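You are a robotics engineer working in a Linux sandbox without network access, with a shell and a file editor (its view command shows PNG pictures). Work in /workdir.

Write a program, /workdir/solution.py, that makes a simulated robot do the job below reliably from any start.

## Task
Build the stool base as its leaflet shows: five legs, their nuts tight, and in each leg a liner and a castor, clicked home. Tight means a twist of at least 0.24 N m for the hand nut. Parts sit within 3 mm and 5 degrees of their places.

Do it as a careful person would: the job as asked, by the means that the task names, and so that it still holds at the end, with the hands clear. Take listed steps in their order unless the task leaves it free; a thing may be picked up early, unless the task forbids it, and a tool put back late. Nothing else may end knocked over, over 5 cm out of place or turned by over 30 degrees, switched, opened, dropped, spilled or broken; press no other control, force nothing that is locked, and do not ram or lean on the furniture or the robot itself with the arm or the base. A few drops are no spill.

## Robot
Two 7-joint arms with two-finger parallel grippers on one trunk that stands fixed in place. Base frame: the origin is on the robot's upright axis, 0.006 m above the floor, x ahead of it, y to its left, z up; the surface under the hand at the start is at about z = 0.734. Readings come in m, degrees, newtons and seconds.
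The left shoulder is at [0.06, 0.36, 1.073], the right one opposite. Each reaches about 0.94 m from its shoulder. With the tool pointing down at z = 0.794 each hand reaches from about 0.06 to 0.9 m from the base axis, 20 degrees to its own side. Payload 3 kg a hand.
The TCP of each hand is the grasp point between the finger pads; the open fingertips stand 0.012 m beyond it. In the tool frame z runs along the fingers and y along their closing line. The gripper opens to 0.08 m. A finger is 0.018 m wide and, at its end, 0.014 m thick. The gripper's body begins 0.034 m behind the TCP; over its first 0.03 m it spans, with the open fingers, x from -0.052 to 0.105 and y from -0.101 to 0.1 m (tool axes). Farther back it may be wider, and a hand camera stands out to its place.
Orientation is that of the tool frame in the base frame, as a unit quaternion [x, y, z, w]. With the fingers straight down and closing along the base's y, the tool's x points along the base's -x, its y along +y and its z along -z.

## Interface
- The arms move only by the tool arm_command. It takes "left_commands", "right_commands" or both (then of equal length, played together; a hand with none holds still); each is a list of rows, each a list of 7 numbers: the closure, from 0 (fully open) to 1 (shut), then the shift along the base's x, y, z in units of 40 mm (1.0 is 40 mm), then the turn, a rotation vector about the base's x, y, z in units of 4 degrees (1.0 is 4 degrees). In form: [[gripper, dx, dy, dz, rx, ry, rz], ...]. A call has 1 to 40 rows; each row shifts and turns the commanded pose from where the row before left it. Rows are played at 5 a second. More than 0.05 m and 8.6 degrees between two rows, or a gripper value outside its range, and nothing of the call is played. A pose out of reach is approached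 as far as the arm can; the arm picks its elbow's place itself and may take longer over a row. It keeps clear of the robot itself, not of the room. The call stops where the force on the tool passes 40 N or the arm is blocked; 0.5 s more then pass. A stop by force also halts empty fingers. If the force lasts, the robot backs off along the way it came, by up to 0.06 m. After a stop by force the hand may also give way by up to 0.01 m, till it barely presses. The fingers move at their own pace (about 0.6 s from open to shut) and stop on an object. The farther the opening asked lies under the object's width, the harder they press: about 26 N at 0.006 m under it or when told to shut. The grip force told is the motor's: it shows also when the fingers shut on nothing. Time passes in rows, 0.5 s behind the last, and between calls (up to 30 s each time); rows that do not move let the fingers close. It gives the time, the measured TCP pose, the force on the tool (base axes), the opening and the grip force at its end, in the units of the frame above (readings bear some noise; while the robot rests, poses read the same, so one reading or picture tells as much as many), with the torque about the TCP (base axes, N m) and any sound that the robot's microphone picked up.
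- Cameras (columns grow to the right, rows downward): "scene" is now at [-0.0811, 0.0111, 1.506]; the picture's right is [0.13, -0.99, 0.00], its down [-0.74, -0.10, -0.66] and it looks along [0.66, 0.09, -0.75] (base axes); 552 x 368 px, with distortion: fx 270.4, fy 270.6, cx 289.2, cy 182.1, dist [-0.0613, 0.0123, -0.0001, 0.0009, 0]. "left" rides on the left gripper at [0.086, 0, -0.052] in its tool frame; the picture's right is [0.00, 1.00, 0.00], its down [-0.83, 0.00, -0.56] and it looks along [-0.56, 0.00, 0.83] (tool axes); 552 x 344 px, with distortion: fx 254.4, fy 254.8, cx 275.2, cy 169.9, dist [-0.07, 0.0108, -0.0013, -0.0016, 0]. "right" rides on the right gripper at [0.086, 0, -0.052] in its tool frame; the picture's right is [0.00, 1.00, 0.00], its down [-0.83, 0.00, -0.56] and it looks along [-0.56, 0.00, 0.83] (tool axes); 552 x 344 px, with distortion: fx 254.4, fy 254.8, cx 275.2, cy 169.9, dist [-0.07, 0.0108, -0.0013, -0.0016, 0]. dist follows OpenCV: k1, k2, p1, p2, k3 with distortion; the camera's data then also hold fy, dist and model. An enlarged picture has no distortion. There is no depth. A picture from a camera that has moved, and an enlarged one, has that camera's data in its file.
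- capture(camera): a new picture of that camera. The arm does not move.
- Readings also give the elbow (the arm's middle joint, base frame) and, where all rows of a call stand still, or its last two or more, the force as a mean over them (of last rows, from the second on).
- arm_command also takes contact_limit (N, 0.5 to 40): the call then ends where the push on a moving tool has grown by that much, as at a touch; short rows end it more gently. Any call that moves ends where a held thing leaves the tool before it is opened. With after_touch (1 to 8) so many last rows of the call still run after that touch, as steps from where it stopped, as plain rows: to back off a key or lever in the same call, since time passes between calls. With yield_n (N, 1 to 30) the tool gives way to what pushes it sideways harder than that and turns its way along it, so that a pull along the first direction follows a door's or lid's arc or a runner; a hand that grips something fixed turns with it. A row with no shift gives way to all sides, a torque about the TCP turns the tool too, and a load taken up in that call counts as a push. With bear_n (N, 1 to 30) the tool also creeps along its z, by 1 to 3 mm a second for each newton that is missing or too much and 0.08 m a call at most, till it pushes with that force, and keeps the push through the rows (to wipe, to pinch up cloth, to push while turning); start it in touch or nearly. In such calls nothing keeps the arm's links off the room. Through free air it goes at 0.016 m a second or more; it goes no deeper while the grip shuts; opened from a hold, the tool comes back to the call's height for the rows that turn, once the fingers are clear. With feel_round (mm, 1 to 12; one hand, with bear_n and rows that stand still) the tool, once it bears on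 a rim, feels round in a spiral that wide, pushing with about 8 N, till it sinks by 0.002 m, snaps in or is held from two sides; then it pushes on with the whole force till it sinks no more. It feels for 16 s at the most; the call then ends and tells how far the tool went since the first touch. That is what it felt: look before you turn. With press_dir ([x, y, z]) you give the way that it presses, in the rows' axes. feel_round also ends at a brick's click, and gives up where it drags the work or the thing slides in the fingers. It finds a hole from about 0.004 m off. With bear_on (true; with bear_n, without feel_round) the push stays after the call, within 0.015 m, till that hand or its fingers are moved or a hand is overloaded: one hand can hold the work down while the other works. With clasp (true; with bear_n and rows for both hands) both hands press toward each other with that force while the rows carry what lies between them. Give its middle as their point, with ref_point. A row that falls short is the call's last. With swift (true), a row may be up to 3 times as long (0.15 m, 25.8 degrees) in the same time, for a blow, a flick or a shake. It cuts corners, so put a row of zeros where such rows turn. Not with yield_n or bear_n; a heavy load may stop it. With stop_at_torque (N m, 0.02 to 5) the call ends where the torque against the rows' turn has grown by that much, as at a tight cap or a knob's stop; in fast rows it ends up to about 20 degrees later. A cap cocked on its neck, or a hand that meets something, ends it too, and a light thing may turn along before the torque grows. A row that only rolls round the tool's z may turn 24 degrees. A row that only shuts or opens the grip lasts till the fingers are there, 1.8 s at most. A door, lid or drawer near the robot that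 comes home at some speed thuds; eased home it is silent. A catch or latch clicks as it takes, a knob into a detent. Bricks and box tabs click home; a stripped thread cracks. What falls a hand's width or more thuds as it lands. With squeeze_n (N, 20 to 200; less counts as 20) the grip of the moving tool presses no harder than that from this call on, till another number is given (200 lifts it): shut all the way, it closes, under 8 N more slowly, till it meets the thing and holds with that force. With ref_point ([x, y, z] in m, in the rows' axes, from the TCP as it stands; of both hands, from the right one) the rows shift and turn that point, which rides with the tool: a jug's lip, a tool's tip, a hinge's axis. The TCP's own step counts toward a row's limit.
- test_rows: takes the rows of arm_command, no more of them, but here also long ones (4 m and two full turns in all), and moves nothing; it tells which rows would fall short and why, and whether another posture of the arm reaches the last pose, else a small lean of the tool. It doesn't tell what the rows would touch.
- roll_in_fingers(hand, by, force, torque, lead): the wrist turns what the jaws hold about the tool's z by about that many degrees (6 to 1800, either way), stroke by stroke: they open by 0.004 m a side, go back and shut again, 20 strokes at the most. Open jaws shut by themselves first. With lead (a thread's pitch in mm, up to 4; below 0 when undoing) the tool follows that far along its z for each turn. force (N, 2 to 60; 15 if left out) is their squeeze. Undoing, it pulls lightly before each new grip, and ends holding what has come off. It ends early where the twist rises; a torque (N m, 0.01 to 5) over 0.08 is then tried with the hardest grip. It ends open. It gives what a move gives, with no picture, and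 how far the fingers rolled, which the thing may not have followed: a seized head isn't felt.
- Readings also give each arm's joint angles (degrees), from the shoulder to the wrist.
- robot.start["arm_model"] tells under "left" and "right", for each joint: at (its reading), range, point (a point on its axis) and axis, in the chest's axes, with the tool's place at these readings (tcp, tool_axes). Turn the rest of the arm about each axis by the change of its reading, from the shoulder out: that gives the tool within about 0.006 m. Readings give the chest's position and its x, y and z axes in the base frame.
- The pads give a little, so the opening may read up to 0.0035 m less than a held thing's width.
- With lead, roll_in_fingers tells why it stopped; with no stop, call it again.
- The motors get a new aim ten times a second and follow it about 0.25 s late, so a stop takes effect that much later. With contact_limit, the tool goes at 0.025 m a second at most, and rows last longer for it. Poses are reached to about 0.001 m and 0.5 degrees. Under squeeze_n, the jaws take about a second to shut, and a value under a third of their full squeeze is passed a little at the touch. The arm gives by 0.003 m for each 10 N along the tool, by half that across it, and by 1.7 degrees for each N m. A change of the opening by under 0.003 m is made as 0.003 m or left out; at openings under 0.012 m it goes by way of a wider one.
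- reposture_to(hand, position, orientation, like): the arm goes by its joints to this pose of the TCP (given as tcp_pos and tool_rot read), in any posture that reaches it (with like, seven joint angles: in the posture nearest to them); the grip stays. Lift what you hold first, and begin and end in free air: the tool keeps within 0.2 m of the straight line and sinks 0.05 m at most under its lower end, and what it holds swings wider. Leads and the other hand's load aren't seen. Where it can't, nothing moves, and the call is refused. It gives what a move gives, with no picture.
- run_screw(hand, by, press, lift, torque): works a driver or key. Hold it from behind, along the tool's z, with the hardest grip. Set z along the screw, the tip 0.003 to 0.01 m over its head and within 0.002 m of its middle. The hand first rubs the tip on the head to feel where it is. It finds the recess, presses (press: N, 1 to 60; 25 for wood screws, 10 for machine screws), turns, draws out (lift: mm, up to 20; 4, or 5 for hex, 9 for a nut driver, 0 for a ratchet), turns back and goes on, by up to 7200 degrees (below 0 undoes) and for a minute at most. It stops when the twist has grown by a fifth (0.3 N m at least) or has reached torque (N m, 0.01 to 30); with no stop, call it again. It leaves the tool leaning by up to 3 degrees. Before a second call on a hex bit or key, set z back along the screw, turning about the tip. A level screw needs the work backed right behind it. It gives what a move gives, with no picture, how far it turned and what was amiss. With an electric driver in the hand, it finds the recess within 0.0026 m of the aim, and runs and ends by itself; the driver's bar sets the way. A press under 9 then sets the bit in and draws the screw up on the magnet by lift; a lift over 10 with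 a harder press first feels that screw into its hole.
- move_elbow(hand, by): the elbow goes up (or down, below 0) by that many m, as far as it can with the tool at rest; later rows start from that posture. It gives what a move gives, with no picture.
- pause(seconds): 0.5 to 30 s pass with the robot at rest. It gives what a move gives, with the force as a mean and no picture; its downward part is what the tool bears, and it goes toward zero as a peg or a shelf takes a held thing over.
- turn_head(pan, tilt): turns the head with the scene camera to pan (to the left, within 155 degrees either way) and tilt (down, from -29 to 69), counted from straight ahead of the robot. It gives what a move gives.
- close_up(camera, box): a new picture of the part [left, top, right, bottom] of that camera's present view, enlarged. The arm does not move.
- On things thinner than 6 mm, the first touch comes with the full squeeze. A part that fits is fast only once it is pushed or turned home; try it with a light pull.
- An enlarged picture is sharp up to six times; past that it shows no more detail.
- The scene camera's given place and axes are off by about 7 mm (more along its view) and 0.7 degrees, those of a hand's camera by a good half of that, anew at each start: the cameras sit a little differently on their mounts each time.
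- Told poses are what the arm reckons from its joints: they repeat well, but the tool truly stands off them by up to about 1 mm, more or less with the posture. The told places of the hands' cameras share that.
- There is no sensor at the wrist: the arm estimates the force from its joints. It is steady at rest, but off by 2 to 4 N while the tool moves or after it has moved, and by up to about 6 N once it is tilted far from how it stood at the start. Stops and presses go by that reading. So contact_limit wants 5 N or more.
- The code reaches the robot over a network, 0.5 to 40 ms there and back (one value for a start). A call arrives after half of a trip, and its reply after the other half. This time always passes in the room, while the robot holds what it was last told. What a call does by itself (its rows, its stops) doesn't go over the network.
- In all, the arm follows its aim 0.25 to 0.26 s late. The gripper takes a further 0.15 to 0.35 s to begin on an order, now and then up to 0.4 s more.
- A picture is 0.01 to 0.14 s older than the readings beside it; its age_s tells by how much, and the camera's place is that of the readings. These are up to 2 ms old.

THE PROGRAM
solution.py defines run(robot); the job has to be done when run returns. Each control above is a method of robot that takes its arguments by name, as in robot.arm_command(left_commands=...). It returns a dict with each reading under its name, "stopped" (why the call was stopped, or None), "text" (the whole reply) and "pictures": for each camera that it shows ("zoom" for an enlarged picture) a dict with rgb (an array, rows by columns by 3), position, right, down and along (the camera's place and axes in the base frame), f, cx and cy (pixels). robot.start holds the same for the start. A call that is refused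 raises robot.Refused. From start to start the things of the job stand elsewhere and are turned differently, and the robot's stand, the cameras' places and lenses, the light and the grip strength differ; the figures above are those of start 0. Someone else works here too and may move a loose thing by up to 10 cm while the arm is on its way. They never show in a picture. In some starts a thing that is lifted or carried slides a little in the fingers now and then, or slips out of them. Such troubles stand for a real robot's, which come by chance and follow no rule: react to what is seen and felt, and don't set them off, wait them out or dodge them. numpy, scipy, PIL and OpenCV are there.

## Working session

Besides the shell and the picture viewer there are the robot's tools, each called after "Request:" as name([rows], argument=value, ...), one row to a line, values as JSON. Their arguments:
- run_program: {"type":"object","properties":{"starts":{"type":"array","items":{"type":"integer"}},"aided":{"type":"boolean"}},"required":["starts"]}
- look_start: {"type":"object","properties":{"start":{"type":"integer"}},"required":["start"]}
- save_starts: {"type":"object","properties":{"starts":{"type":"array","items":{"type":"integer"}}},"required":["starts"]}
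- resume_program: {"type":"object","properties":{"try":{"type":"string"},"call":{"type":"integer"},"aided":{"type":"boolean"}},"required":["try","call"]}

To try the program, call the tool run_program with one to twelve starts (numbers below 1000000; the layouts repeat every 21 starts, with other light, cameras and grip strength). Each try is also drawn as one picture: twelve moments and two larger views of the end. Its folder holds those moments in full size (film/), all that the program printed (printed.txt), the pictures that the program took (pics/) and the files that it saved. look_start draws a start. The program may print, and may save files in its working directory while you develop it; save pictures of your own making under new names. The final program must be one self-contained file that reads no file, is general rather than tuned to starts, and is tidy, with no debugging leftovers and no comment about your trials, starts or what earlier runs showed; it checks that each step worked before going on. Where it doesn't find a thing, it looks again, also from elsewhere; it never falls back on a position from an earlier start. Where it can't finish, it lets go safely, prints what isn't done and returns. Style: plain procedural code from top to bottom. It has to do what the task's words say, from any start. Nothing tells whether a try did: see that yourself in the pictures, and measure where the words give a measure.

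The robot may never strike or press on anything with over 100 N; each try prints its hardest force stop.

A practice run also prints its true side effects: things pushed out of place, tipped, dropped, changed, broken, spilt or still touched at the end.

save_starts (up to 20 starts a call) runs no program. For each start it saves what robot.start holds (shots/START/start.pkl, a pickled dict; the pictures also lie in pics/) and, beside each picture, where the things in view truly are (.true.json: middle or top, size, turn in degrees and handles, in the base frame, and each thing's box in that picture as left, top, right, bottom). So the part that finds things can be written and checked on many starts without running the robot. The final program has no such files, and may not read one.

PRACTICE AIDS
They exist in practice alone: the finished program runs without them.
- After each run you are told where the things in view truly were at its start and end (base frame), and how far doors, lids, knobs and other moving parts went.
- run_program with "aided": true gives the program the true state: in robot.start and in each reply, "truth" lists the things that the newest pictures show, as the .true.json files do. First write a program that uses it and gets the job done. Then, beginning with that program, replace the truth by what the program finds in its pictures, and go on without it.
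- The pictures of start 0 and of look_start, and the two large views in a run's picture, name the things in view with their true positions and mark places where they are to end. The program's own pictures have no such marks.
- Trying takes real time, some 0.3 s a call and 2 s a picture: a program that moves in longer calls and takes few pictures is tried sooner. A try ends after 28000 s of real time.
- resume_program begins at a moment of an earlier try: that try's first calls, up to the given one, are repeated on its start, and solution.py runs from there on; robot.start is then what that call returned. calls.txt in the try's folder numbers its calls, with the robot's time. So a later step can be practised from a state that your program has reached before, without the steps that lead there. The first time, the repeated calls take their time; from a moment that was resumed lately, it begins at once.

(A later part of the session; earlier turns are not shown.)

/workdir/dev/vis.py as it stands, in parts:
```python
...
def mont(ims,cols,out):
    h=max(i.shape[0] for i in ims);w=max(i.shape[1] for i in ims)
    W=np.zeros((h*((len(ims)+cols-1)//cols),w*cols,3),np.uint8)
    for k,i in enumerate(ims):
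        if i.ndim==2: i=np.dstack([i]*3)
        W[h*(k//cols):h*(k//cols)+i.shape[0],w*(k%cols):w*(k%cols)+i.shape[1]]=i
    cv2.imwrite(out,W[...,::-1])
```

```bash
cd /workdir; ls; ls dev runs
```

```text
dev
mont.py
pics
runs
shots
solution.py
start0
dev:
c1.py
e1.py
e2.py
e3.py
e4.py
e5.py
e6.py
e7.py
hubs.pkl
kin.py
kinlib.py
lay.py
lib0.py
lib1.py
m1.py
m2.py
m3.py
m4.py
vis.py

runs:
002_start1
004_start0
005_start0
006_start0
007_start0
008_start0
009_start0
010_start0
011_start0
012_start2
012_start3
012_start5
012_start7
```

```bash
cd /workdir/dev; cat lib0.py lib1.py kinlib.py c1.py
```

```text
import numpy as np, json, pickle, time
from scipy.spatial.transform import Rotation as Rot
S={}
LOG=[]
def note(o):
    for k,v in o.items():
        if k not in('pictures',): S[k]=v
    return o
def pose(h): return np.array(S[h+'_tcp_pos'],float), Rot.from_quat(S[h+'_tool_rot']).as_matrix()
DOWN=np.diag([-1.,1,-1])
def Rz(d): return Rot.from_euler('z',d,degrees=True).as_matrix()
def Ry(d): return Rot.from_euler('y',d,degrees=True).as_matrix()
def ori(yaw,tilt=0): return Rz(yaw)@Ry(tilt)@DOWN
AIM={}
G={'left':0,'right':0}
def rows_to(h,p,R,step=0.04,ang=7):
    p0,R0=AIM.get(h) or pose(h)
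    if R is None: R=R0
    d=np.array(p)-p0; rv=np.degrees(Rot.from_matrix(R@R0.T).as_rotvec())
    n=int(max(1,np.ceil(np.linalg.norm(d)/step),np.ceil(np.linalg.norm(rv)/ang)))
    return [[G[h],*(d/n/0.04),*(rv/n/4)]]*n
def cmd(robot,h,rows,**k):
    p,R=AIM.get(h) or pose(h)
    o=note(robot.arm_command(**{h+'_commands':[[float(x) for x in r] for r in rows]},**k))
    for r in rows: p=p+0.04*np.array(r[1:4]); R=Rot.from_rotvec(np.radians(4*np.array(r[4:]))).as_matrix()@R
    AIM[h]=None if o['stopped'] or 'bear_n' in k or 'yield_n' in k or 'out of reach' in o['text'] else (p,R)
    return o
def move(robot,h,p,R=None,step=0.04,ang=7,**k):
    rows=rows_to(h,p,R,step,ang)
    for i in range(0,len(rows),40):
        o=cmd(robot,h,rows[i:i+40],**k)
        if o['stopped']: print('STOP',o['stopped']); break
    return o
def grip(robot,h,w,**k):
    G[h]=1-w/0.08
    return cmd(robot,h,[[G[h],0,0,0,0,0,0]],**k)
def show(h,tag=''):
    p,R=pose(h)
    print(tag,'t',S['t'],'p',p.round(4),'rv',np.degrees(Rot.from_matrix(R@DOWN.T).as_rotvec()).round(2),'F',S[h+'_ft_force'],'M',S[h+'_moment'],'open',S[h+'_opening'],'gf',S[h+'_grip_force'],extra(S['text']))
def extra(t):
    return [l.replace('the force on the tool changed by as much as was asked','FORCE').replace('; the commanded pose now lies on the row\'s line, as far along as the tool got','') for l in t.split('\n') if not l.startswith(('left_','right_','t:','chest','head pan','left joints','right joints'))]
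def snap(robot,c,box=None,tag=''):
    o=robot.capture(camera=c) if box is None else robot.close_up(camera=c,box=[int(b) for b in box])
    pic=dict(o['pictures'][c if box is None else 'zoom'])
    pic['cam']=c; pic['tag']=tag; pic['truth']=o.get('truth')
    if c!='scene': pic['tcp']=pose(c); pic['opening']=S[c+'_opening']; pic['q']=S[c+'_joint angles']
    LOG.append(pic)
    return pic
def save():
    pickle.dump(LOG,open('log.pkl','wb'))
CAM=np.array([0.086,0,-0.052]); ALONG=np.array([-0.5633,0,0.8263])
def view_pose(target,dist,yaw,tilt):
    R=ori(yaw,tilt)
    return np.array(target)-R@(CAM+ALONG*dist),R
O=np.array([0.6721,0.0996,0.7462]); YAW=np.degrees(-0.0735)
def B(x,y,z): return O+Rz(YAW)@[x,y,z]
def polar(r,a,z): return B(r*np.cos(np.radians(a)),r*np.sin(np.radians(a)),z)
up=lambda z:np.array([0,0,z])
def still(h,n): return [[G[h],0,0,0,0,0,0]]*n
def near(o,p):
    print('   truth',round(time.time()-T0),[(t['name'],(Rz(-YAW)@(np.array(t['centre'])-O)*1000).round().tolist(),t['yaw'],t['tilt']) for t in o['truth'] if np.linalg.norm(np.array(t['centre'])-p)<0.06])
T0=time.time()
def exact(robot,h,p,R,n=3):
    move(robot,h,p,R,step=0.015)
    for i in range(n):
        q,Q=pose(h); d=p-q; rv=np.degrees(Rot.from_matrix(R@Q.T).as_rotvec())
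        if np.linalg.norm(d[:2])<0.0004: break
        cmd(robot,h,[[G[h],*(d*0.8/0.04),*(rv*0.5/4)]])
def dz(robot,h,d,n=1,**k): return cmd(robot,h,[[G[h],0,0,d/n/0.04,0,0,0]]*n,**k)
def brief(h,tag=''):
    print(tag,S['t'],(Rz(-YAW)@(pose(h)[0]-O)*1000).round(1),S[h+'_ft_force'],S[h+'_opening'],extra(S['text']))
import numpy as np
from scipy.spatial.transform import Rotation as Rot
ARMS={}
def read_arms(start):
    for hand in ('left','right'):
        m={k:np.array(v,float) for k,v in start['arm_model'][hand].items()}
        m['point']=m['point']+start['chest position']; m['tcp']=m['tcp']+start['chest position']
        m['tool']=Rot.from_matrix(m['tool_axes'].T).as_matrix()
        m['axis']/=np.linalg.norm(m['axis'],axis=1,keepdims=True)
        ARMS[hand]=m
def chain(hand,q):
    m=ARMS[hand]; n=len(q)
    R=np.tile(np.eye(3),(n,1,1)); t=np.zeros((n,3)); pts=[];axs=[]
    for j in range(7):
        a,p=m['axis'][j],m['point'][j]
        pts.append(R@p+t); axs.append(R@a)
        K=np.cross(np.eye(3),a); th=np.radians(q[:,j]-m['at'][j])[:,None,None]
        R=R@(np.eye(3)+np.sin(th)*K+(1-np.cos(th))*(K@K))
        t=pts[-1]-R@p
    return R@m['tcp']+t,R@m['tool'],np.stack(pts,1),np.stack(axs,1)
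def ik(hand,P,R,its=30):
    m=ARMS[hand]; n=len(P)
    d=P-0.2*R[:,:,2]-m['point'][0]
    q=np.tile([0,25,0,110,0,50,-45.],(n,1)); q[:,0]=np.degrees(np.arctan2(d[:,1],d[:,0]))*m['axis'][0,2]
    _,Q,_,ax=chain(hand,q)
    q[:,6]+=np.degrees((Rot.from_matrix(R@Q.transpose(0,2,1)).as_rotvec()*ax[:,6]).sum(1))
    lo=np.array([-150,-60,-80,29,-140,-25,-999]);hi=np.array([150,95,80,158,140,130,999])
    for it in range(its):
        p,Q,pt,ax=chain(hand,q)
        e=np.c_[P-p,0.25*Rot.from_matrix(R@Q.transpose(0,2,1)).as_rotvec(),-0.02*np.radians(q[:,2])]
        J=np.concatenate([np.cross(ax,p[:,None]-pt),0.25*ax,np.tile(0.02*np.eye(7)[2][:,None],(n,1,1))],2)
        dq=np.degrees(np.linalg.solve(J@J.transpose(0,2,1)+(1e-5+0.2*(e*e).sum(1))[:,None,None]*np.eye(7),J@e[:,:,None])[:,:,0])
        q=np.clip(q+dq,lo,hi)
    q[:,6]=(q[:,6]+225)%360-225
    return q,np.linalg.norm(e[:,:6],axis=1)
def goto(robot,h,p,R):
    q,e=ik(h,np.array([p]),np.array([R])); t=S['t']; q0=np.array(S[h+'_joint angles'])
    if e[0]>0.002 or abs(q[0,6]+45)>160: print('noik',p,q.round(),e); return False
    try:
        note(robot.reposture_to(hand=h,position=[float(x) for x in p],orientation=Rot.from_matrix(R).as_quat().tolist(),like=q[0].tolist()))
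    except robot.Refused as ex:
        print('refused',ex,q.round()); return False
    AIM[h]=None
    print('goto',h,'dt',round(S['t']-t,1),'dq',abs(q[0]-q0).max().round(),'qerr',abs(q[0]-S[h+'_joint angles']).max().round(),'perr',(np.linalg.norm(pose(h)[0]-p)*1000).round(1),q[0].round(),extra(S['text']),round(time.time()-T0))
    return True
def zoom_on(robot,h,c,r,tag):
    k=robot.start['pictures'][h]
    if h=='scene': C,A=k['position'],np.array([k['right'],k['down'],k['along']])
    else:
        p0=np.array(robot.start[h+'_tcp_pos']);R0=Rot.from_quat(robot.start[h+'_tool_rot']).as_matrix(); p,R=pose(h)
        C=p+R@R0.T@(k['position']-p0); A=np.array([k['right'],k['down'],k['along']])@R0@R.T
    q=A@(c-C); x=q[:2]/q[2]; u=x*(1+k['dist'][0]*(x@x))*k['f']+[k['cx'],k['cy']]; s=r/q[2]*k['f']
    H,W=k['rgb'].shape[:2]
    box=[max(0,u[0]-1.5*s),max(0,u[1]-s),min(W,u[0]+1.5*s),min(H,u[1]+s)]
    return snap(robot,h,box,tag)
def run(robot):
    global O,YAW
    note(robot.start); read_arms(robot.start); print('wall',time.time()%100000)
    l=np.array(sorted(t['centre'] for t in S['truth'] if t['name']=='socket liner')); d=l[-1]-l[0]
    YAW=np.degrees(np.arctan2(d[1],d[0])); O=l[0]-Rz(YAW)@[-0.2028,0.3365,0.02]
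    goto(robot,'left',[0.35,0.62,1.1],ori(0)); goto(robot,'right',[0.35,-0.62,1.1],ori(0))
    snap(robot,'scene',tag='all')
    zoom_on(robot,'scene',B(0,0,0.03),0.09,'shub')
    for x,y in((-0.13,0.42),(0.13,0.42),(-0.13,0.12),(0.13,0.12),(-0.13,-0.3),(0.13,-0.3)): zoom_on(robot,'scene',B(x,y,0.02),0.16,'tile')
    note(robot.turn_head(pan=150,tilt=-20)); robot.capture(camera='scene')
    for h in('right','left'):
        sh=ARMS[h]['point'][0]; c=B(0,0,0.035); az=np.degrees(np.arctan2(*(c-sh)[1::-1]))
        for back,side,z,yaw,lean in((0.12,0,0.10,0,0),(0.10,0.05,0.13,-70,10),(0.10,-0.05,0.13,70,10),(0.12,0,0.16,0,-22)):
            if goto(robot,h,c+Rz(az)@[-back,side,z],Rz(az)@Ry(-abs(lean))@ori(yaw)): zoom_on(robot,h,c,0.085,'hub')
        for x,y in(((-0.12,-0.32),(0.1,-0.32)) if h=='right' else((-0.15,0.14),(0.13,0.2),(0.1,0.42),(-0.13,0.45))):
            c=B(x,y,0.02); az=np.degrees(np.arctan2(*(c-sh)[1::-1]))
            for lean in(30,20,10,0,-10,-20):
                p,R=view_pose(c,0.3,az,lean)
                if ik(h,np.array([p]),np.array([R]))[0][0,3]>45: break
            if goto(robot,h,p,R): snap(robot,h,tag='over'); snap(robot,h,[106,40,446,250],tag='overz')
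        if h=='right': goto(robot,'right',[0.35,-0.62,1.1],ori(-90,-30)); robot.capture(camera='right')
    save(); print('wall',time.time()%100000)
```

```bash
cd /workdir/dev; cat vis.py lay.py; cat ../mont.py
```

```text
import numpy as np, cv2, pickle
from scipy.spatial.transform import Rotation as Rot
from scipy import ndimage as ndi
def mkview(pic,fix=np.zeros(6)):
    R=np.array([pic['right'],pic['down'],pic['along']],float)
    u,_,vt=np.linalg.svd(R); R=u@vt
    v=dict(R0=R,C0=np.array(pic['position'],float),fx=pic['f'],fy=pic.get('fy',pic['f']),cx=pic['cx'],cy=pic['cy'],dist=pic.get('dist',np.zeros(5)),rgb=pic['rgb'],fix=np.array(fix,float))
    v['img']=cv2.GaussianBlur(np.sqrt(pic['rgb'].astype(np.float32)+8)*16,(0,0),0.8)
    return v
def cam(v,fix=None):
    fix=v['fix'] if fix is None else fix
    return Rot.from_rotvec(fix[3:6]).as_matrix()@v['R0'], v['C0']+fix[:3]@v['R0']
def project(v,P,fix=None):
    R,C=cam(v,fix)
    q=(np.asarray(P)-C)@R.T
    x,y=q[...,0]/q[...,2],q[...,1]/q[...,2]
    k1,k2,p1,p2,k3=v['dist']; r=x*x+y*y; g=1+r*(k1+r*(k2+r*k3))
    return np.stack([v['fx']*(x*g+2*p1*x*y+p2*(r+2*x*x))+v['cx'],v['fy']*(y*g+p1*(r+2*y*y)+2*p2*x*y)+v['cy']],-1)
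def ray(v,px):
    K=np.array([[v['fx'],0,v['cx']],[0,v['fy'],v['cy']],[0,0,1]])
    n=cv2.undistortPoints(np.array(px,float).reshape(-1,1,2),K,np.array(v['dist'],float)).reshape(-1,2)
    R,C=cam(v); d=np.c_[n,np.ones(len(n))]@R
    return C,d/np.linalg.norm(d,axis=1,keepdims=True)
def onplane(v,px,z):
    C,d=ray(v,px); return C+d*((z-C[2])/d[:,2:3])
def tri(obs):
    A=np.zeros((3,3));b=np.zeros(3)
    for v,px in obs:
        C,d=ray(v,px); M=np.eye(3)-np.outer(d[0],d[0]); A+=M;b+=M@C
    return np.linalg.solve(A,b)
def ortho(v,c,z,half,res,yaw=0):
    hx,hy=(half,half) if np.isscalar(half) else half
    a,b=np.meshgrid(np.arange(hx,-hx,-res),np.arange(hy,-hy,-res),indexing='ij')
    cs,sn=np.cos(yaw),np.sin(yaw)
    P=np.stack([c[0]+cs*a-sn*b,c[1]+sn*a+cs*b,a*0+z],-1)
    p=project(v,P).astype(np.float32)
    return cv2.remap(v['rgb'],p[...,0],p[...,1],cv2.INTER_CUBIC)
def circle(c,r,n=48,a0=0,a1=2*np.pi):
    a=np.linspace(a0,a1,n,endpoint=False)
    return np.c_[c[0]+r*np.cos(a),c[1]+r*np.sin(a),c[2]+0*a,-np.sin(a),np.cos(a),0*a]
def seg(a,b,n=8):
    a=np.array(a,float);b=np.array(b,float);t=(np.arange(n)+.5)[:,None]/n
    return np.c_[a+(b-a)*t,np.tile((b-a)/np.linalg.norm(b-a),(n,1))]
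def place(E,p,yaw):
    R=Rot.from_euler('z',yaw).as_matrix()
    return np.c_[E[:,:3]@R.T+p,E[:,3:]@R.T]
def match(v,E,k,fix=None):
    p=project(v,E[:,:3],fix); t=project(v,E[:,:3]+1e-4*E[:,3:],fix)-p
    t/=np.linalg.norm(t,axis=1,keepdims=True); n=np.c_[-t[:,1],t[:,0]]
    s=np.arange(-k-1,k+1.01,0.5)
    prof=0
    for o in(-1.5,0,1.5):
        q=(p[:,None]+n[:,None]*s[None,:,None]+o*t[:,None]).astype(np.float32)
        prof=prof+cv2.remap(v['img'],q[...,0],q[...,1],cv2.INTER_CUBIC,borderMode=cv2.BORDER_REPLICATE)/3
    g=np.linalg.norm(prof[:,2:]-prof[:,:-2],axis=2); s=s[1:-1]
    pk=(g[:,1:-1]>=g[:,2:])&(g[:,1:-1]>=g[:,:-2])
    sc=np.minimum(g[:,1:-1],25)*pk*np.exp(-(s[1:-1]/k)**2)
    i=sc.argmax(1)+1; r=np.arange(len(p))
    a,b,c=g[r,i-1],g[r,i],g[r,i+1]
    off=s[i]+0.25*(a-c)/np.minimum(a-2*b+c,-1e-6)
    h,w=v['img'].shape[:2]
    ok=(sc.max(1)>2)&(p[:,0]>3)&(p[:,0]<w-4)&(p[:,1]>3)&(p[:,1]<h-4)
    off=np.where(ok,off,0)
    return p+n*off[:,None],n,ok*np.minimum(b/10,1)
def fit(views,model,x,ks,prior=None):
    # model(x,i)->(E,fix)
    x=np.array(x,float); x0=x.copy()
    for k in ks:
        M=[match(v,model(x,i)[0],k,model(x,i)[1]) for i,v in enumerate(views)]
        def res(x):
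            o=[]
            for i,v in enumerate(views):
                E,f=model(x,i); o.append(((project(v,E[:,:3],f)-M[i][0])*M[i][1]).sum(1))
            return np.concatenate(o)
        w0=np.concatenate([m[2] for m in M])
        r=res(x); J=np.stack([(res(x+1e-5*e)-r)/1e-5 for e in np.eye(len(x))],1)
        d=np.zeros(len(x)); P=np.diag(1/np.array(prior)**2) if prior is not None else np.eye(len(x))*1e-3
        for _ in range(8):
            rr=r+J@d; w=w0/(1+(rr/max(0.25*k,0.5))**2)
            d=-np.linalg.solve(J.T@(J*w[:,None])+P,J.T@(w*r)+P@(x-x0))
        x+=d
    rr=r+J@d
    per=[]; j=0
    for m in M:
        e=rr[j:j+len(m[2])][m[2]>0]; per.append(round(float(np.median(abs(e))),2)); j+=len(m[2])
    return x,per
def draw(v,E,fix=None,sc=2,im=None,col=(0,255,0)):
    if im is None: im=cv2.resize(v['rgb'],None,fx=sc,fy=sc,interpolation=cv2.INTER_CUBIC)
    for p in project(v,E[:,:3],fix): cv2.circle(im,(int(round((p[0]+.5)*sc-.5)),int(round((p[1]+.5)*sc-.5))),1,col,-1)
    return im
def mont(ims,cols,out):
    h=max(i.shape[0] for i in ims);w=max(i.shape[1] for i in ims)
    W=np.zeros((h*((len(ims)+cols-1)//cols),w*cols,3),np.uint8)
    for k,i in enumerate(ims):
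        if i.ndim==2: i=np.dstack([i]*3)
        W[h*(k//cols):h*(k//cols)+i.shape[0],w*(k%cols):w*(k%cols)+i.shape[1]]=i
    cv2.imwrite(out,W[...,::-1])
import json,numpy as np,pickle
np.set_printoptions(precision=4,suppress=True,linewidth=200)
def frame(T):
    l=np.array([t['centre'] for t in T if t['name']=='socket liner'])
    l=l[np.argsort(l[:,0])]
    d=l[-1]-l[0]; yaw=np.arctan2(d[1],d[0])
    return l,yaw
if __name__=='__main__':
  sizes=set()
  for s in range(23):
    T=[]
    for c in('scene','left','right'):
        for t in json.load(open(f'../shots/{s}/pics/000_{c}.true.json'))['things']:
            t.pop('box',0)
            if t not in T: T.append(t)
    for t in T: sizes.add((t['name'],*t['size']))
    l,yaw=frame(T)
    R=np.array([[np.cos(yaw),-np.sin(yaw)],[np.sin(yaw),np.cos(yaw)]])
    hub=l[0,:2]-R@[-0.2037,0.3365]; z=l[0,2]-0.020
    f=lambda t:"(%d,%d,%d y%d t%d)"%(*((np.array(t['centre'][:2])-hub)@R*1000),(t['centre'][2]-z)*1000,(t['yaw']-np.degrees(yaw)+180)%360-180,t['tilt'])
    print(s,len(l),'hub',hub,round(z,3),round(np.degrees(yaw),1),'L',*[f(t) for t in T if 'leg' in t['name']],'\n     C',*[f(t) for t in T if 'cast' in t['name']],'N',*[f(t) for t in T if 'nut' in t['name']][:1])
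  print(sizes)
import sys
from PIL import Image, ImageDraw
# usage: mont.py out cols scale files...
out,cols,sc=sys.argv[1],int(sys.argv[2]),float(sys.argv[3]); fs=sys.argv[4:]
ims=[Image.open(f).convert('RGB') for f in fs]
ims=[m.resize((int(m.width*sc),int(m.height*sc)),Image.LANCZOS) for m in ims]
w=max(m.width for m in ims);h=max(m.height for m in ims)
W=Image.new('RGB',(w*cols,h*((len(ims)+cols-1)//cols)))
for i,m in enumerate(ims):
    ImageDraw.Draw(m).text((3,3),fs[i].split('/')[-1],fill=(255,255,0))
    W.paste(m,(w*(i%cols),h*(i//cols)))
W.save(out)
```

```bash
cd /workdir/dev; python3 lay.py; ls ../start0/pics ../shots/0/pics
```

```text
0 5 hub [0.6715 0.0995] 0.746 -4.5 L (-197,-362,12 y-93 t0) (-133,-362,12 y-89 t0) (-63,-361,12 y-89 t0) (7,-362,12 y-89 t0) (175,-350,12 y-25 t0) 
     C (-189,399,41 y-89 t3) (-223,178,22 y102 t90) (-85,482,11 y178 t88) N (-204,277,32 y-89 t0)
1 5 hub [ 0.7027 -0.0038] 0.759 -3.0 L (-204,-361,12 y-89 t0) (-136,-258,12 y-97 t0) (-64,-362,12 y-89 t0) (27,-359,12 y-105 t0) (192,-267,12 y160 t0) 
     C (-171,186,23 y-134 t90) (-118,468,15 y89 t87) (-37,399,42 y-89 t3) N (-203,278,33 y-89 t0)
2 5 hub [0.7436 0.1498] 0.752 -0.2 L (-212,-299,12 y-88 t0) (-132,-362,12 y-89 t0) (-62,-362,12 y-89 t0) (103,-350,12 y162 t0) (160,-243,12 y169 t0) 
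     C (-188,398,41 y-89 t3) (-199,137,23 y50 t90) (-81,129,23 y132 t90) N (-203,277,33 y-89 t0)
3 5 hub [0.6729 0.0518] 0.744 0.4 L (-203,-362,12 y-90 t0) (-133,-361,12 y-90 t0) (-63,-362,12 y-90 t0) (6,-361,12 y-90 t0) (169,-310,12 y35 t0) 
     C (-64,209,36 y174 t12) (-208,185,22 y-58 t90) (-114,459,10 y175 t90) N (-204,277,32 y-90 t0)
4 5 hub [0.7134 0.1656] 0.747 3.8 L (-201,-362,12 y-89 t0) (-131,-361,12 y-89 t0) (-62,-362,12 y-89 t0) (7,-361,12 y-89 t0) (147,-251,12 y52 t0) 
     C (-117,220,22 y-144 t90) (-232,191,22 y164 t90) (-37,399,41 y-89 t3) N (-203,277,32 y-89 t0)
5 5 hub [0.7309 0.0352] 0.762 -5.3 L (-248,-234,9 y-97 t22) (-137,-262,12 y-100 t0) (-64,-361,12 y-89 t0) (5,-362,12 y-89 t0) (156,-345,12 y30 t0) 
     C (-223,219,22 y-168 t90) (-114,467,10 y-48 t90) (-36,400,41 y-89 t3) N (-203,278,32 y-89 t0)
6 5 hub [0.6417 0.0696] 0.743 -1.7 L (-204,-243,12 y85 t0) (-132,-361,12 y-90 t0) (-61,-361,12 y-90 t0) (26,-287,12 y-91 t0) (114,-349,12 y-109 t0) 
     C (-189,398,41 y-90 t3) (-144,217,23 y-88 t90) (-37,399,41 y-90 t3) N (-202,277,33 y-90 t0)
7 5 hub [0.5728 0.0867] 0.75 5.3 L (-204,-361,12 y-90 t0) (-134,-361,12 y-90 t0) (-50,-319,12 y92 t0) (4,-361,12 y-90 t0) (168,-241,12 y-168 t0) 
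     C (-245,454,10 y-136 t90) (-112,399,41 y-90 t3) (-104,139,22 y-95 t90) N (-203,278,32 y-90 t0)
8 5 hub [0.6391 0.1632] 0.757 0.8 L (-189,-249,12 y92 t0) (-131,-362,12 y-89 t0) (-61,-362,12 y-89 t0) (8,-362,12 y-89 t0) (134,-331,12 y-99 t0) 
     C (-227,464,15 y99 t87) (-112,399,41 y-89 t3) (-118,216,22 y-97 t90) N (-203,277,32 y-89 t0)
9 5 hub [0.6401 0.0321] 0.744 -2.4 L (-201,-362,12 y-89 t0) (-132,-362,12 y-89 t0) (-60,-428,12 y-95 t0) (58,-232,12 y89 t0) (174,-246,12 y116 t0) 
     C (-216,463,16 y93 t92) (-210,121,23 y88 t90) (-128,180,23 y-24 t90) N (-203,277,33 y-89 t0)
10 5 hub [0.686  0.0423] 0.745 5.7 L (-205,-361,12 y-89 t0) (-135,-361,12 y-89 t0) (-65,-361,12 y-89 t0) (15,-269,12 y-87 t0) (87,-277,12 y-84 t0) 
     C (-155,143,22 y-133 t90) (-191,471,10 y2 t90) (-48,201,36 y89 t12) N (-204,278,32 y-89 t0)
11 5 hub [0.6367 0.2154] 0.76 4.7 L (-203,-361,12 y-89 t0) (-132,-362,12 y-89 t0) (-68,-390,12 y92 t0) (6,-362,12 y-89 t0) (137,-313,12 y-68 t0) 
     C (-189,399,41 y-89 t3) (-172,92,22 y15 t90) (12,461,11 y113 t89) N (-203,277,32 y-89 t0)
12 5 hub [0.658  0.1581] 0.745 5.9 L (-203,-362,12 y-89 t0) (-132,-362,12 y-89 t0) (-63,-362,12 y-89 t0) (9,-353,12 y100 t0) (160,-299,12 y-123 t0) 
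     C (-170,497,11 y170 t90) (-72,426,36 y-169 t9) (-57,131,23 y138 t90) N (-203,277,33 y-89 t0)
13 5 hub [0.7197 0.1222] 0.747 -3.0 L (-208,-333,12 y-81 t0) (-134,-361,12 y-89 t0) (-64,-362,12 y-89 t0) (5,-361,12 y-89 t0) (103,-304,12 y81 t0) 
     C (-246,135,22 y-170 t90) (-161,477,10 y-37 t90) (-132,165,22 y111 t90) N (-204,277,32 y-89 t0)
14 5 hub [0.6709 0.0232] 0.755 -4.0 L (-203,-362,12 y-90 t0) (-164,-218,12 y-7 t0) (-84,-393,12 y-102 t0) (174,-362,12 y-74 t0) (43,-275,12 y-115 t0) 
     C (-189,399,41 y-90 t3) (-222,176,23 y-158 t90) (-124,467,11 y-44 t90) N (-203,277,33 y-90 t0)
15 5 hub [0.7129 0.0485] 0.754 5.5 L (-202,-362,12 y-89 t0) (-132,-362,12 y-89 t0) (-61,-362,12 y-89 t0) (7,-361,12 y-89 t0) (160,-266,12 y-17 t0) 
     C (-162,39,24 y155 t85) (-204,112,23 y119 t90) (-187,468,14 y78 t83) N (-204,277,33 y-89 t0)
16 5 hub [0.6436 0.0476] 0.755 -1.7 L (-201,-362,12 y-90 t0) (-131,-362,12 y-90 t0) (-61,-361,12 y-90 t0) (17,-260,12 y84 t0) (107,-245,12 y79 t0) 
     C (-68,136,22 y119 t90) (-227,555,26 y-90 t171) (-37,399,41 y-90 t3) N (-203,277,32 y-90 t0)
17 5 hub [0.7285 0.0725] 0.761 -4.5 L (-249,-214,9 y81 t19) (-137,-283,12 y-95 t0) (-63,-362,12 y-90 t0) (6,-362,12 y-90 t0) (163,-362,12 y172 t0) 
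     C (-169,208,23 y169 t90) (-85,419,37 y-158 t30) (-199,81,23 y177 t90) N (-204,277,33 y-90 t0)
18 5 hub [0.5327 0.0984] 0.752 4.7 L (-204,-361,12 y-89 t0) (-134,-362,12 y-89 t0) (-64,-362,12 y-89 t0) (14,-243,12 y75 t0) (197,-245,12 y-79 t0) 
     C (-53,504,6 y62 t55) (-180,221,23 y129 t90) (-36,399,41 y-89 t3) N (-203,277,33 y-89 t0)
19 5 hub [0.6525 0.141 ] 0.756 -1.9 L (-203,-361,12 y-90 t0) (-133,-361,12 y-90 t0) (-63,-361,12 y-90 t0) (6,-361,12 y-90 t0) (166,-310,12 y4 t0) 
     C (-212,482,10 y-55 t90) (-160,74,22 y-175 t90) (-198,210,22 y-39 t90) N (-203,277,32 y-90 t0)
20 5 hub [0.563  0.1001] 0.747 5.9 L (-218,-341,12 y101 t0) (-114,-286,12 y-88 t0) (-62,-361,12 y-89 t0) (8,-361,12 y-89 t0) (173,-253,12 y157 t0) 
     C (-172,141,23 y85 t90) (-117,166,23 y-81 t90) (-37,399,42 y-89 t3) N (-203,277,33 y-89 t0)
21 5 hub [0.6715 0.0995] 0.755 -4.5 L (-197,-362,12 y-93 t0) (-133,-362,12 y-89 t0) (-63,-361,12 y-89 t0) (7,-362,12 y-89 t0) (175,-350,12 y-25 t0) 
     C (-189,399,42 y-89 t3) (-223,178,23 y102 t90) (-85,482,11 y178 t88) N (-204,277,33 y-89 t0)
22 5 hub [ 0.7027 -0.0038] 0.742 -3.0 L (-204,-361,12 y-89 t0) (-136,-258,12 y-97 t0) (-64,-362,12 y-89 t0) (27,-359,12 y-105 t0) (192,-267,12 y160 t0) 
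     C (-171,186,22 y-134 t90) (-118,468,15 y89 t87) (-37,399,41 y-89 t3) N (-203,278,32 y-89 t0)
{('new castor', 0.045, 0.05, 0.077), ('hand nut', 0.032, 0.03, 0.017), ('socket liner', 0.026, 0.026, 0.024), ('stool leg', 0.197, 0.036, 0.024)}
../shots/0/pics:
000_left.json
000_left.png
000_left.true.json
000_right.json
000_right.png
000_right.true.json
000_scene.json
000_scene.png
000_scene.true.json

../start0/pics:
000_left.json
000_left.png
000_right.json
000_right.png
000_scene.json
000_scene.png
```

View /workdir/start0/pics/000_scene.png

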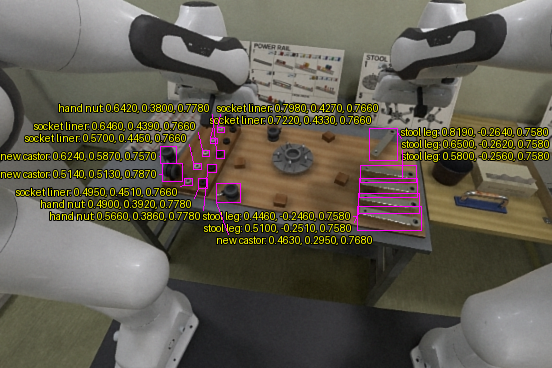

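```bash
cd /workdir/dev; cat > show.py <<'E'
import sys,pickle
from vis import *
L=pickle.load(open(sys.argv[1]+'/log.pkl','rb'))
tags=sys.argv[2].split(',')
ims=[p['rgb'] for p in L if p['tag'] in tags]
print([p['tag'] for p in L])
mont(ims,3,'/tmp/a.png')
E
python3 show.py ../runs/012_start2 all,shub,tile; cat ../runs/012_start2/printed.txt; ls ../runs/012_start2
```

```text
['all', 'shub', 'tile', 'tile', 'tile', 'tile', 'tile', 'tile', 'hub', 'hub', 'hub', 'hub', 'over', 'overz', 'over', 'overz', 'hub', 'hub', 'hub', 'hub', 'over', 'overz', 'over', 'overz', 'over', 'overz', 'over', 'overz']
wall 25401.127136945724
goto left dt 2.1 dq 46.0 qerr 0.0 perr 0.9 [-42. -29.  -0. 143.   0.  66. -42.] [] 1
goto right dt 2.9 dq 55.0 qerr 0.0 perr 1.0 [-42. -29.  -0. 143.  -0.  66. -42.] [] 3
goto right dt 3.7 dq 79.0 qerr 1.0 perr 0.9 [37. 44.  0. 80. -0. 56. -0.] [] 9
goto right dt 2.5 dq 74.0 qerr 0.0 perr 0.3 [41. 41. -0. 84. -1. 45. 75.] [] 11
goto right dt 5.0 dq 149.0 qerr 2.0 perr 0.5 [ 33.  41.  -0.  84.   1.  45. -75.] [] 14
goto right dt 2.5 dq 73.0 qerr 0.0 perr 0.3 [ 37.  31.   0. 101.  -0.  26.  -0.] [] 16
goto right dt 2.4 dq 72.0 qerr 0.0 perr 0.6 [19. 38. -0. 74. -0. 98. -0.] [] 18
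goto right dt 1.6 dq 36.0 qerr 2.0 perr 0.3 [14. 36.  0. 81. -0. 63. -0.] [] 19
goto right dt 2.9 dq 76.0 qerr 0.0 perr 1.1 [-34. -39.   0. 156. -33.  50.  75.] [] 22
goto left dt 2.5 dq 59.0 qerr 1.0 perr 0.5 [ 17.  22.  -0. 118.   0.  40.  -0.] [] 24
goto left dt 2.6 dq 76.0 qerr 1.0 perr 0.7 [ 12.  19.   0. 120.   2.  31. -76.] [] 25
goto left dt 4.3 dq 152.0 qerr 1.0 perr 0.8 [ 22.  19.  -0. 120.  -2.  31.  76.] [] 28
goto left dt 2.5 dq 76.0 qerr 1.0 perr 0.3 [ 17.  11.   0. 133.   0.  14.   0.] [] 30
goto left dt 2.5 dq 77.0 qerr 0.0 perr 0.3 [ 7. 26. -0. 92.  0. 91. -0.] [] 32
goto left dt 1.6 dq 27.0 qerr 0.0 perr 0.7 [ 1. 38.  0. 78.  0. 64. -0.] [] 33
goto left dt 1.2 dq 16.0 qerr 0.0 perr 1.5 [-15.  38.  -0.  78.   0.  64.  -0.] [] 35
goto left dt 1.6 dq 36.0 qerr 1.0 perr 0.1 [-23.  41.   0.  69.   0. 100.  -0.] [] 36
wall 25438.12539625168
calls.txt
film
film.png
log.pkl
pics
printed.txt
solution.py
```

View /tmp/a.png

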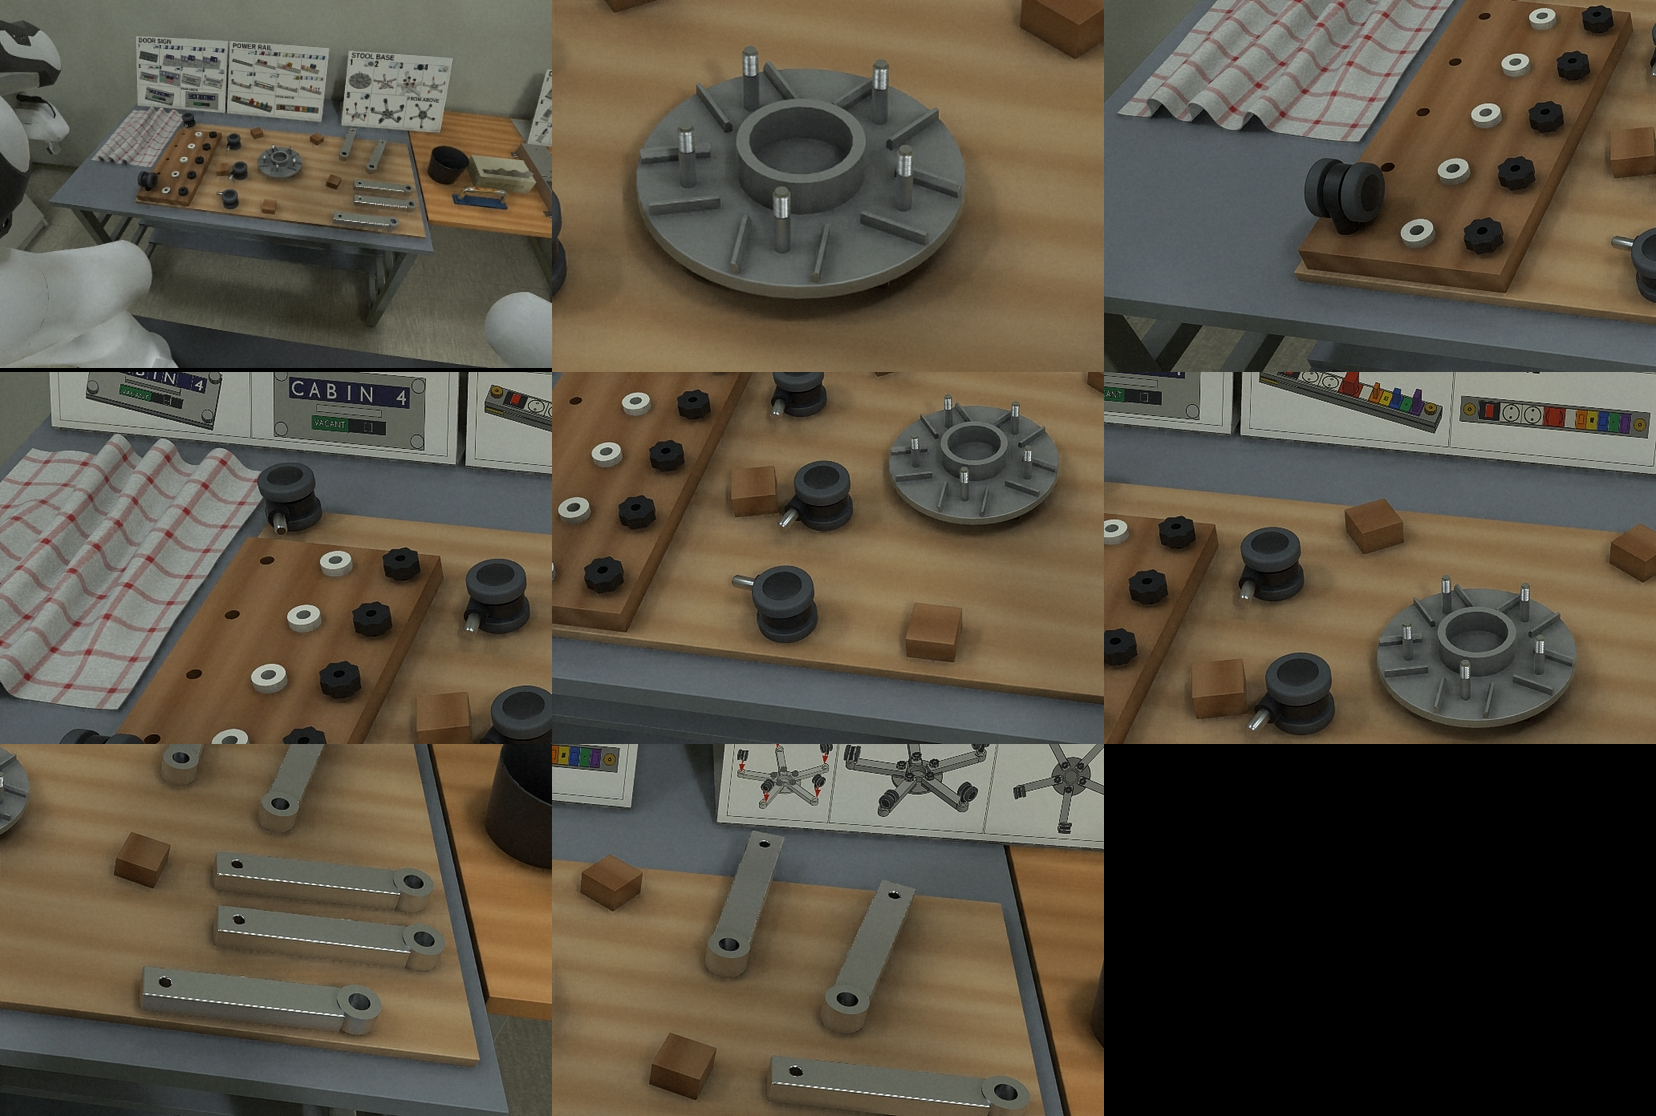

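```bash
cd /workdir/dev; python3 show.py ../runs/012_start2 over,overz >/dev/null
```

```text
(no output)
```

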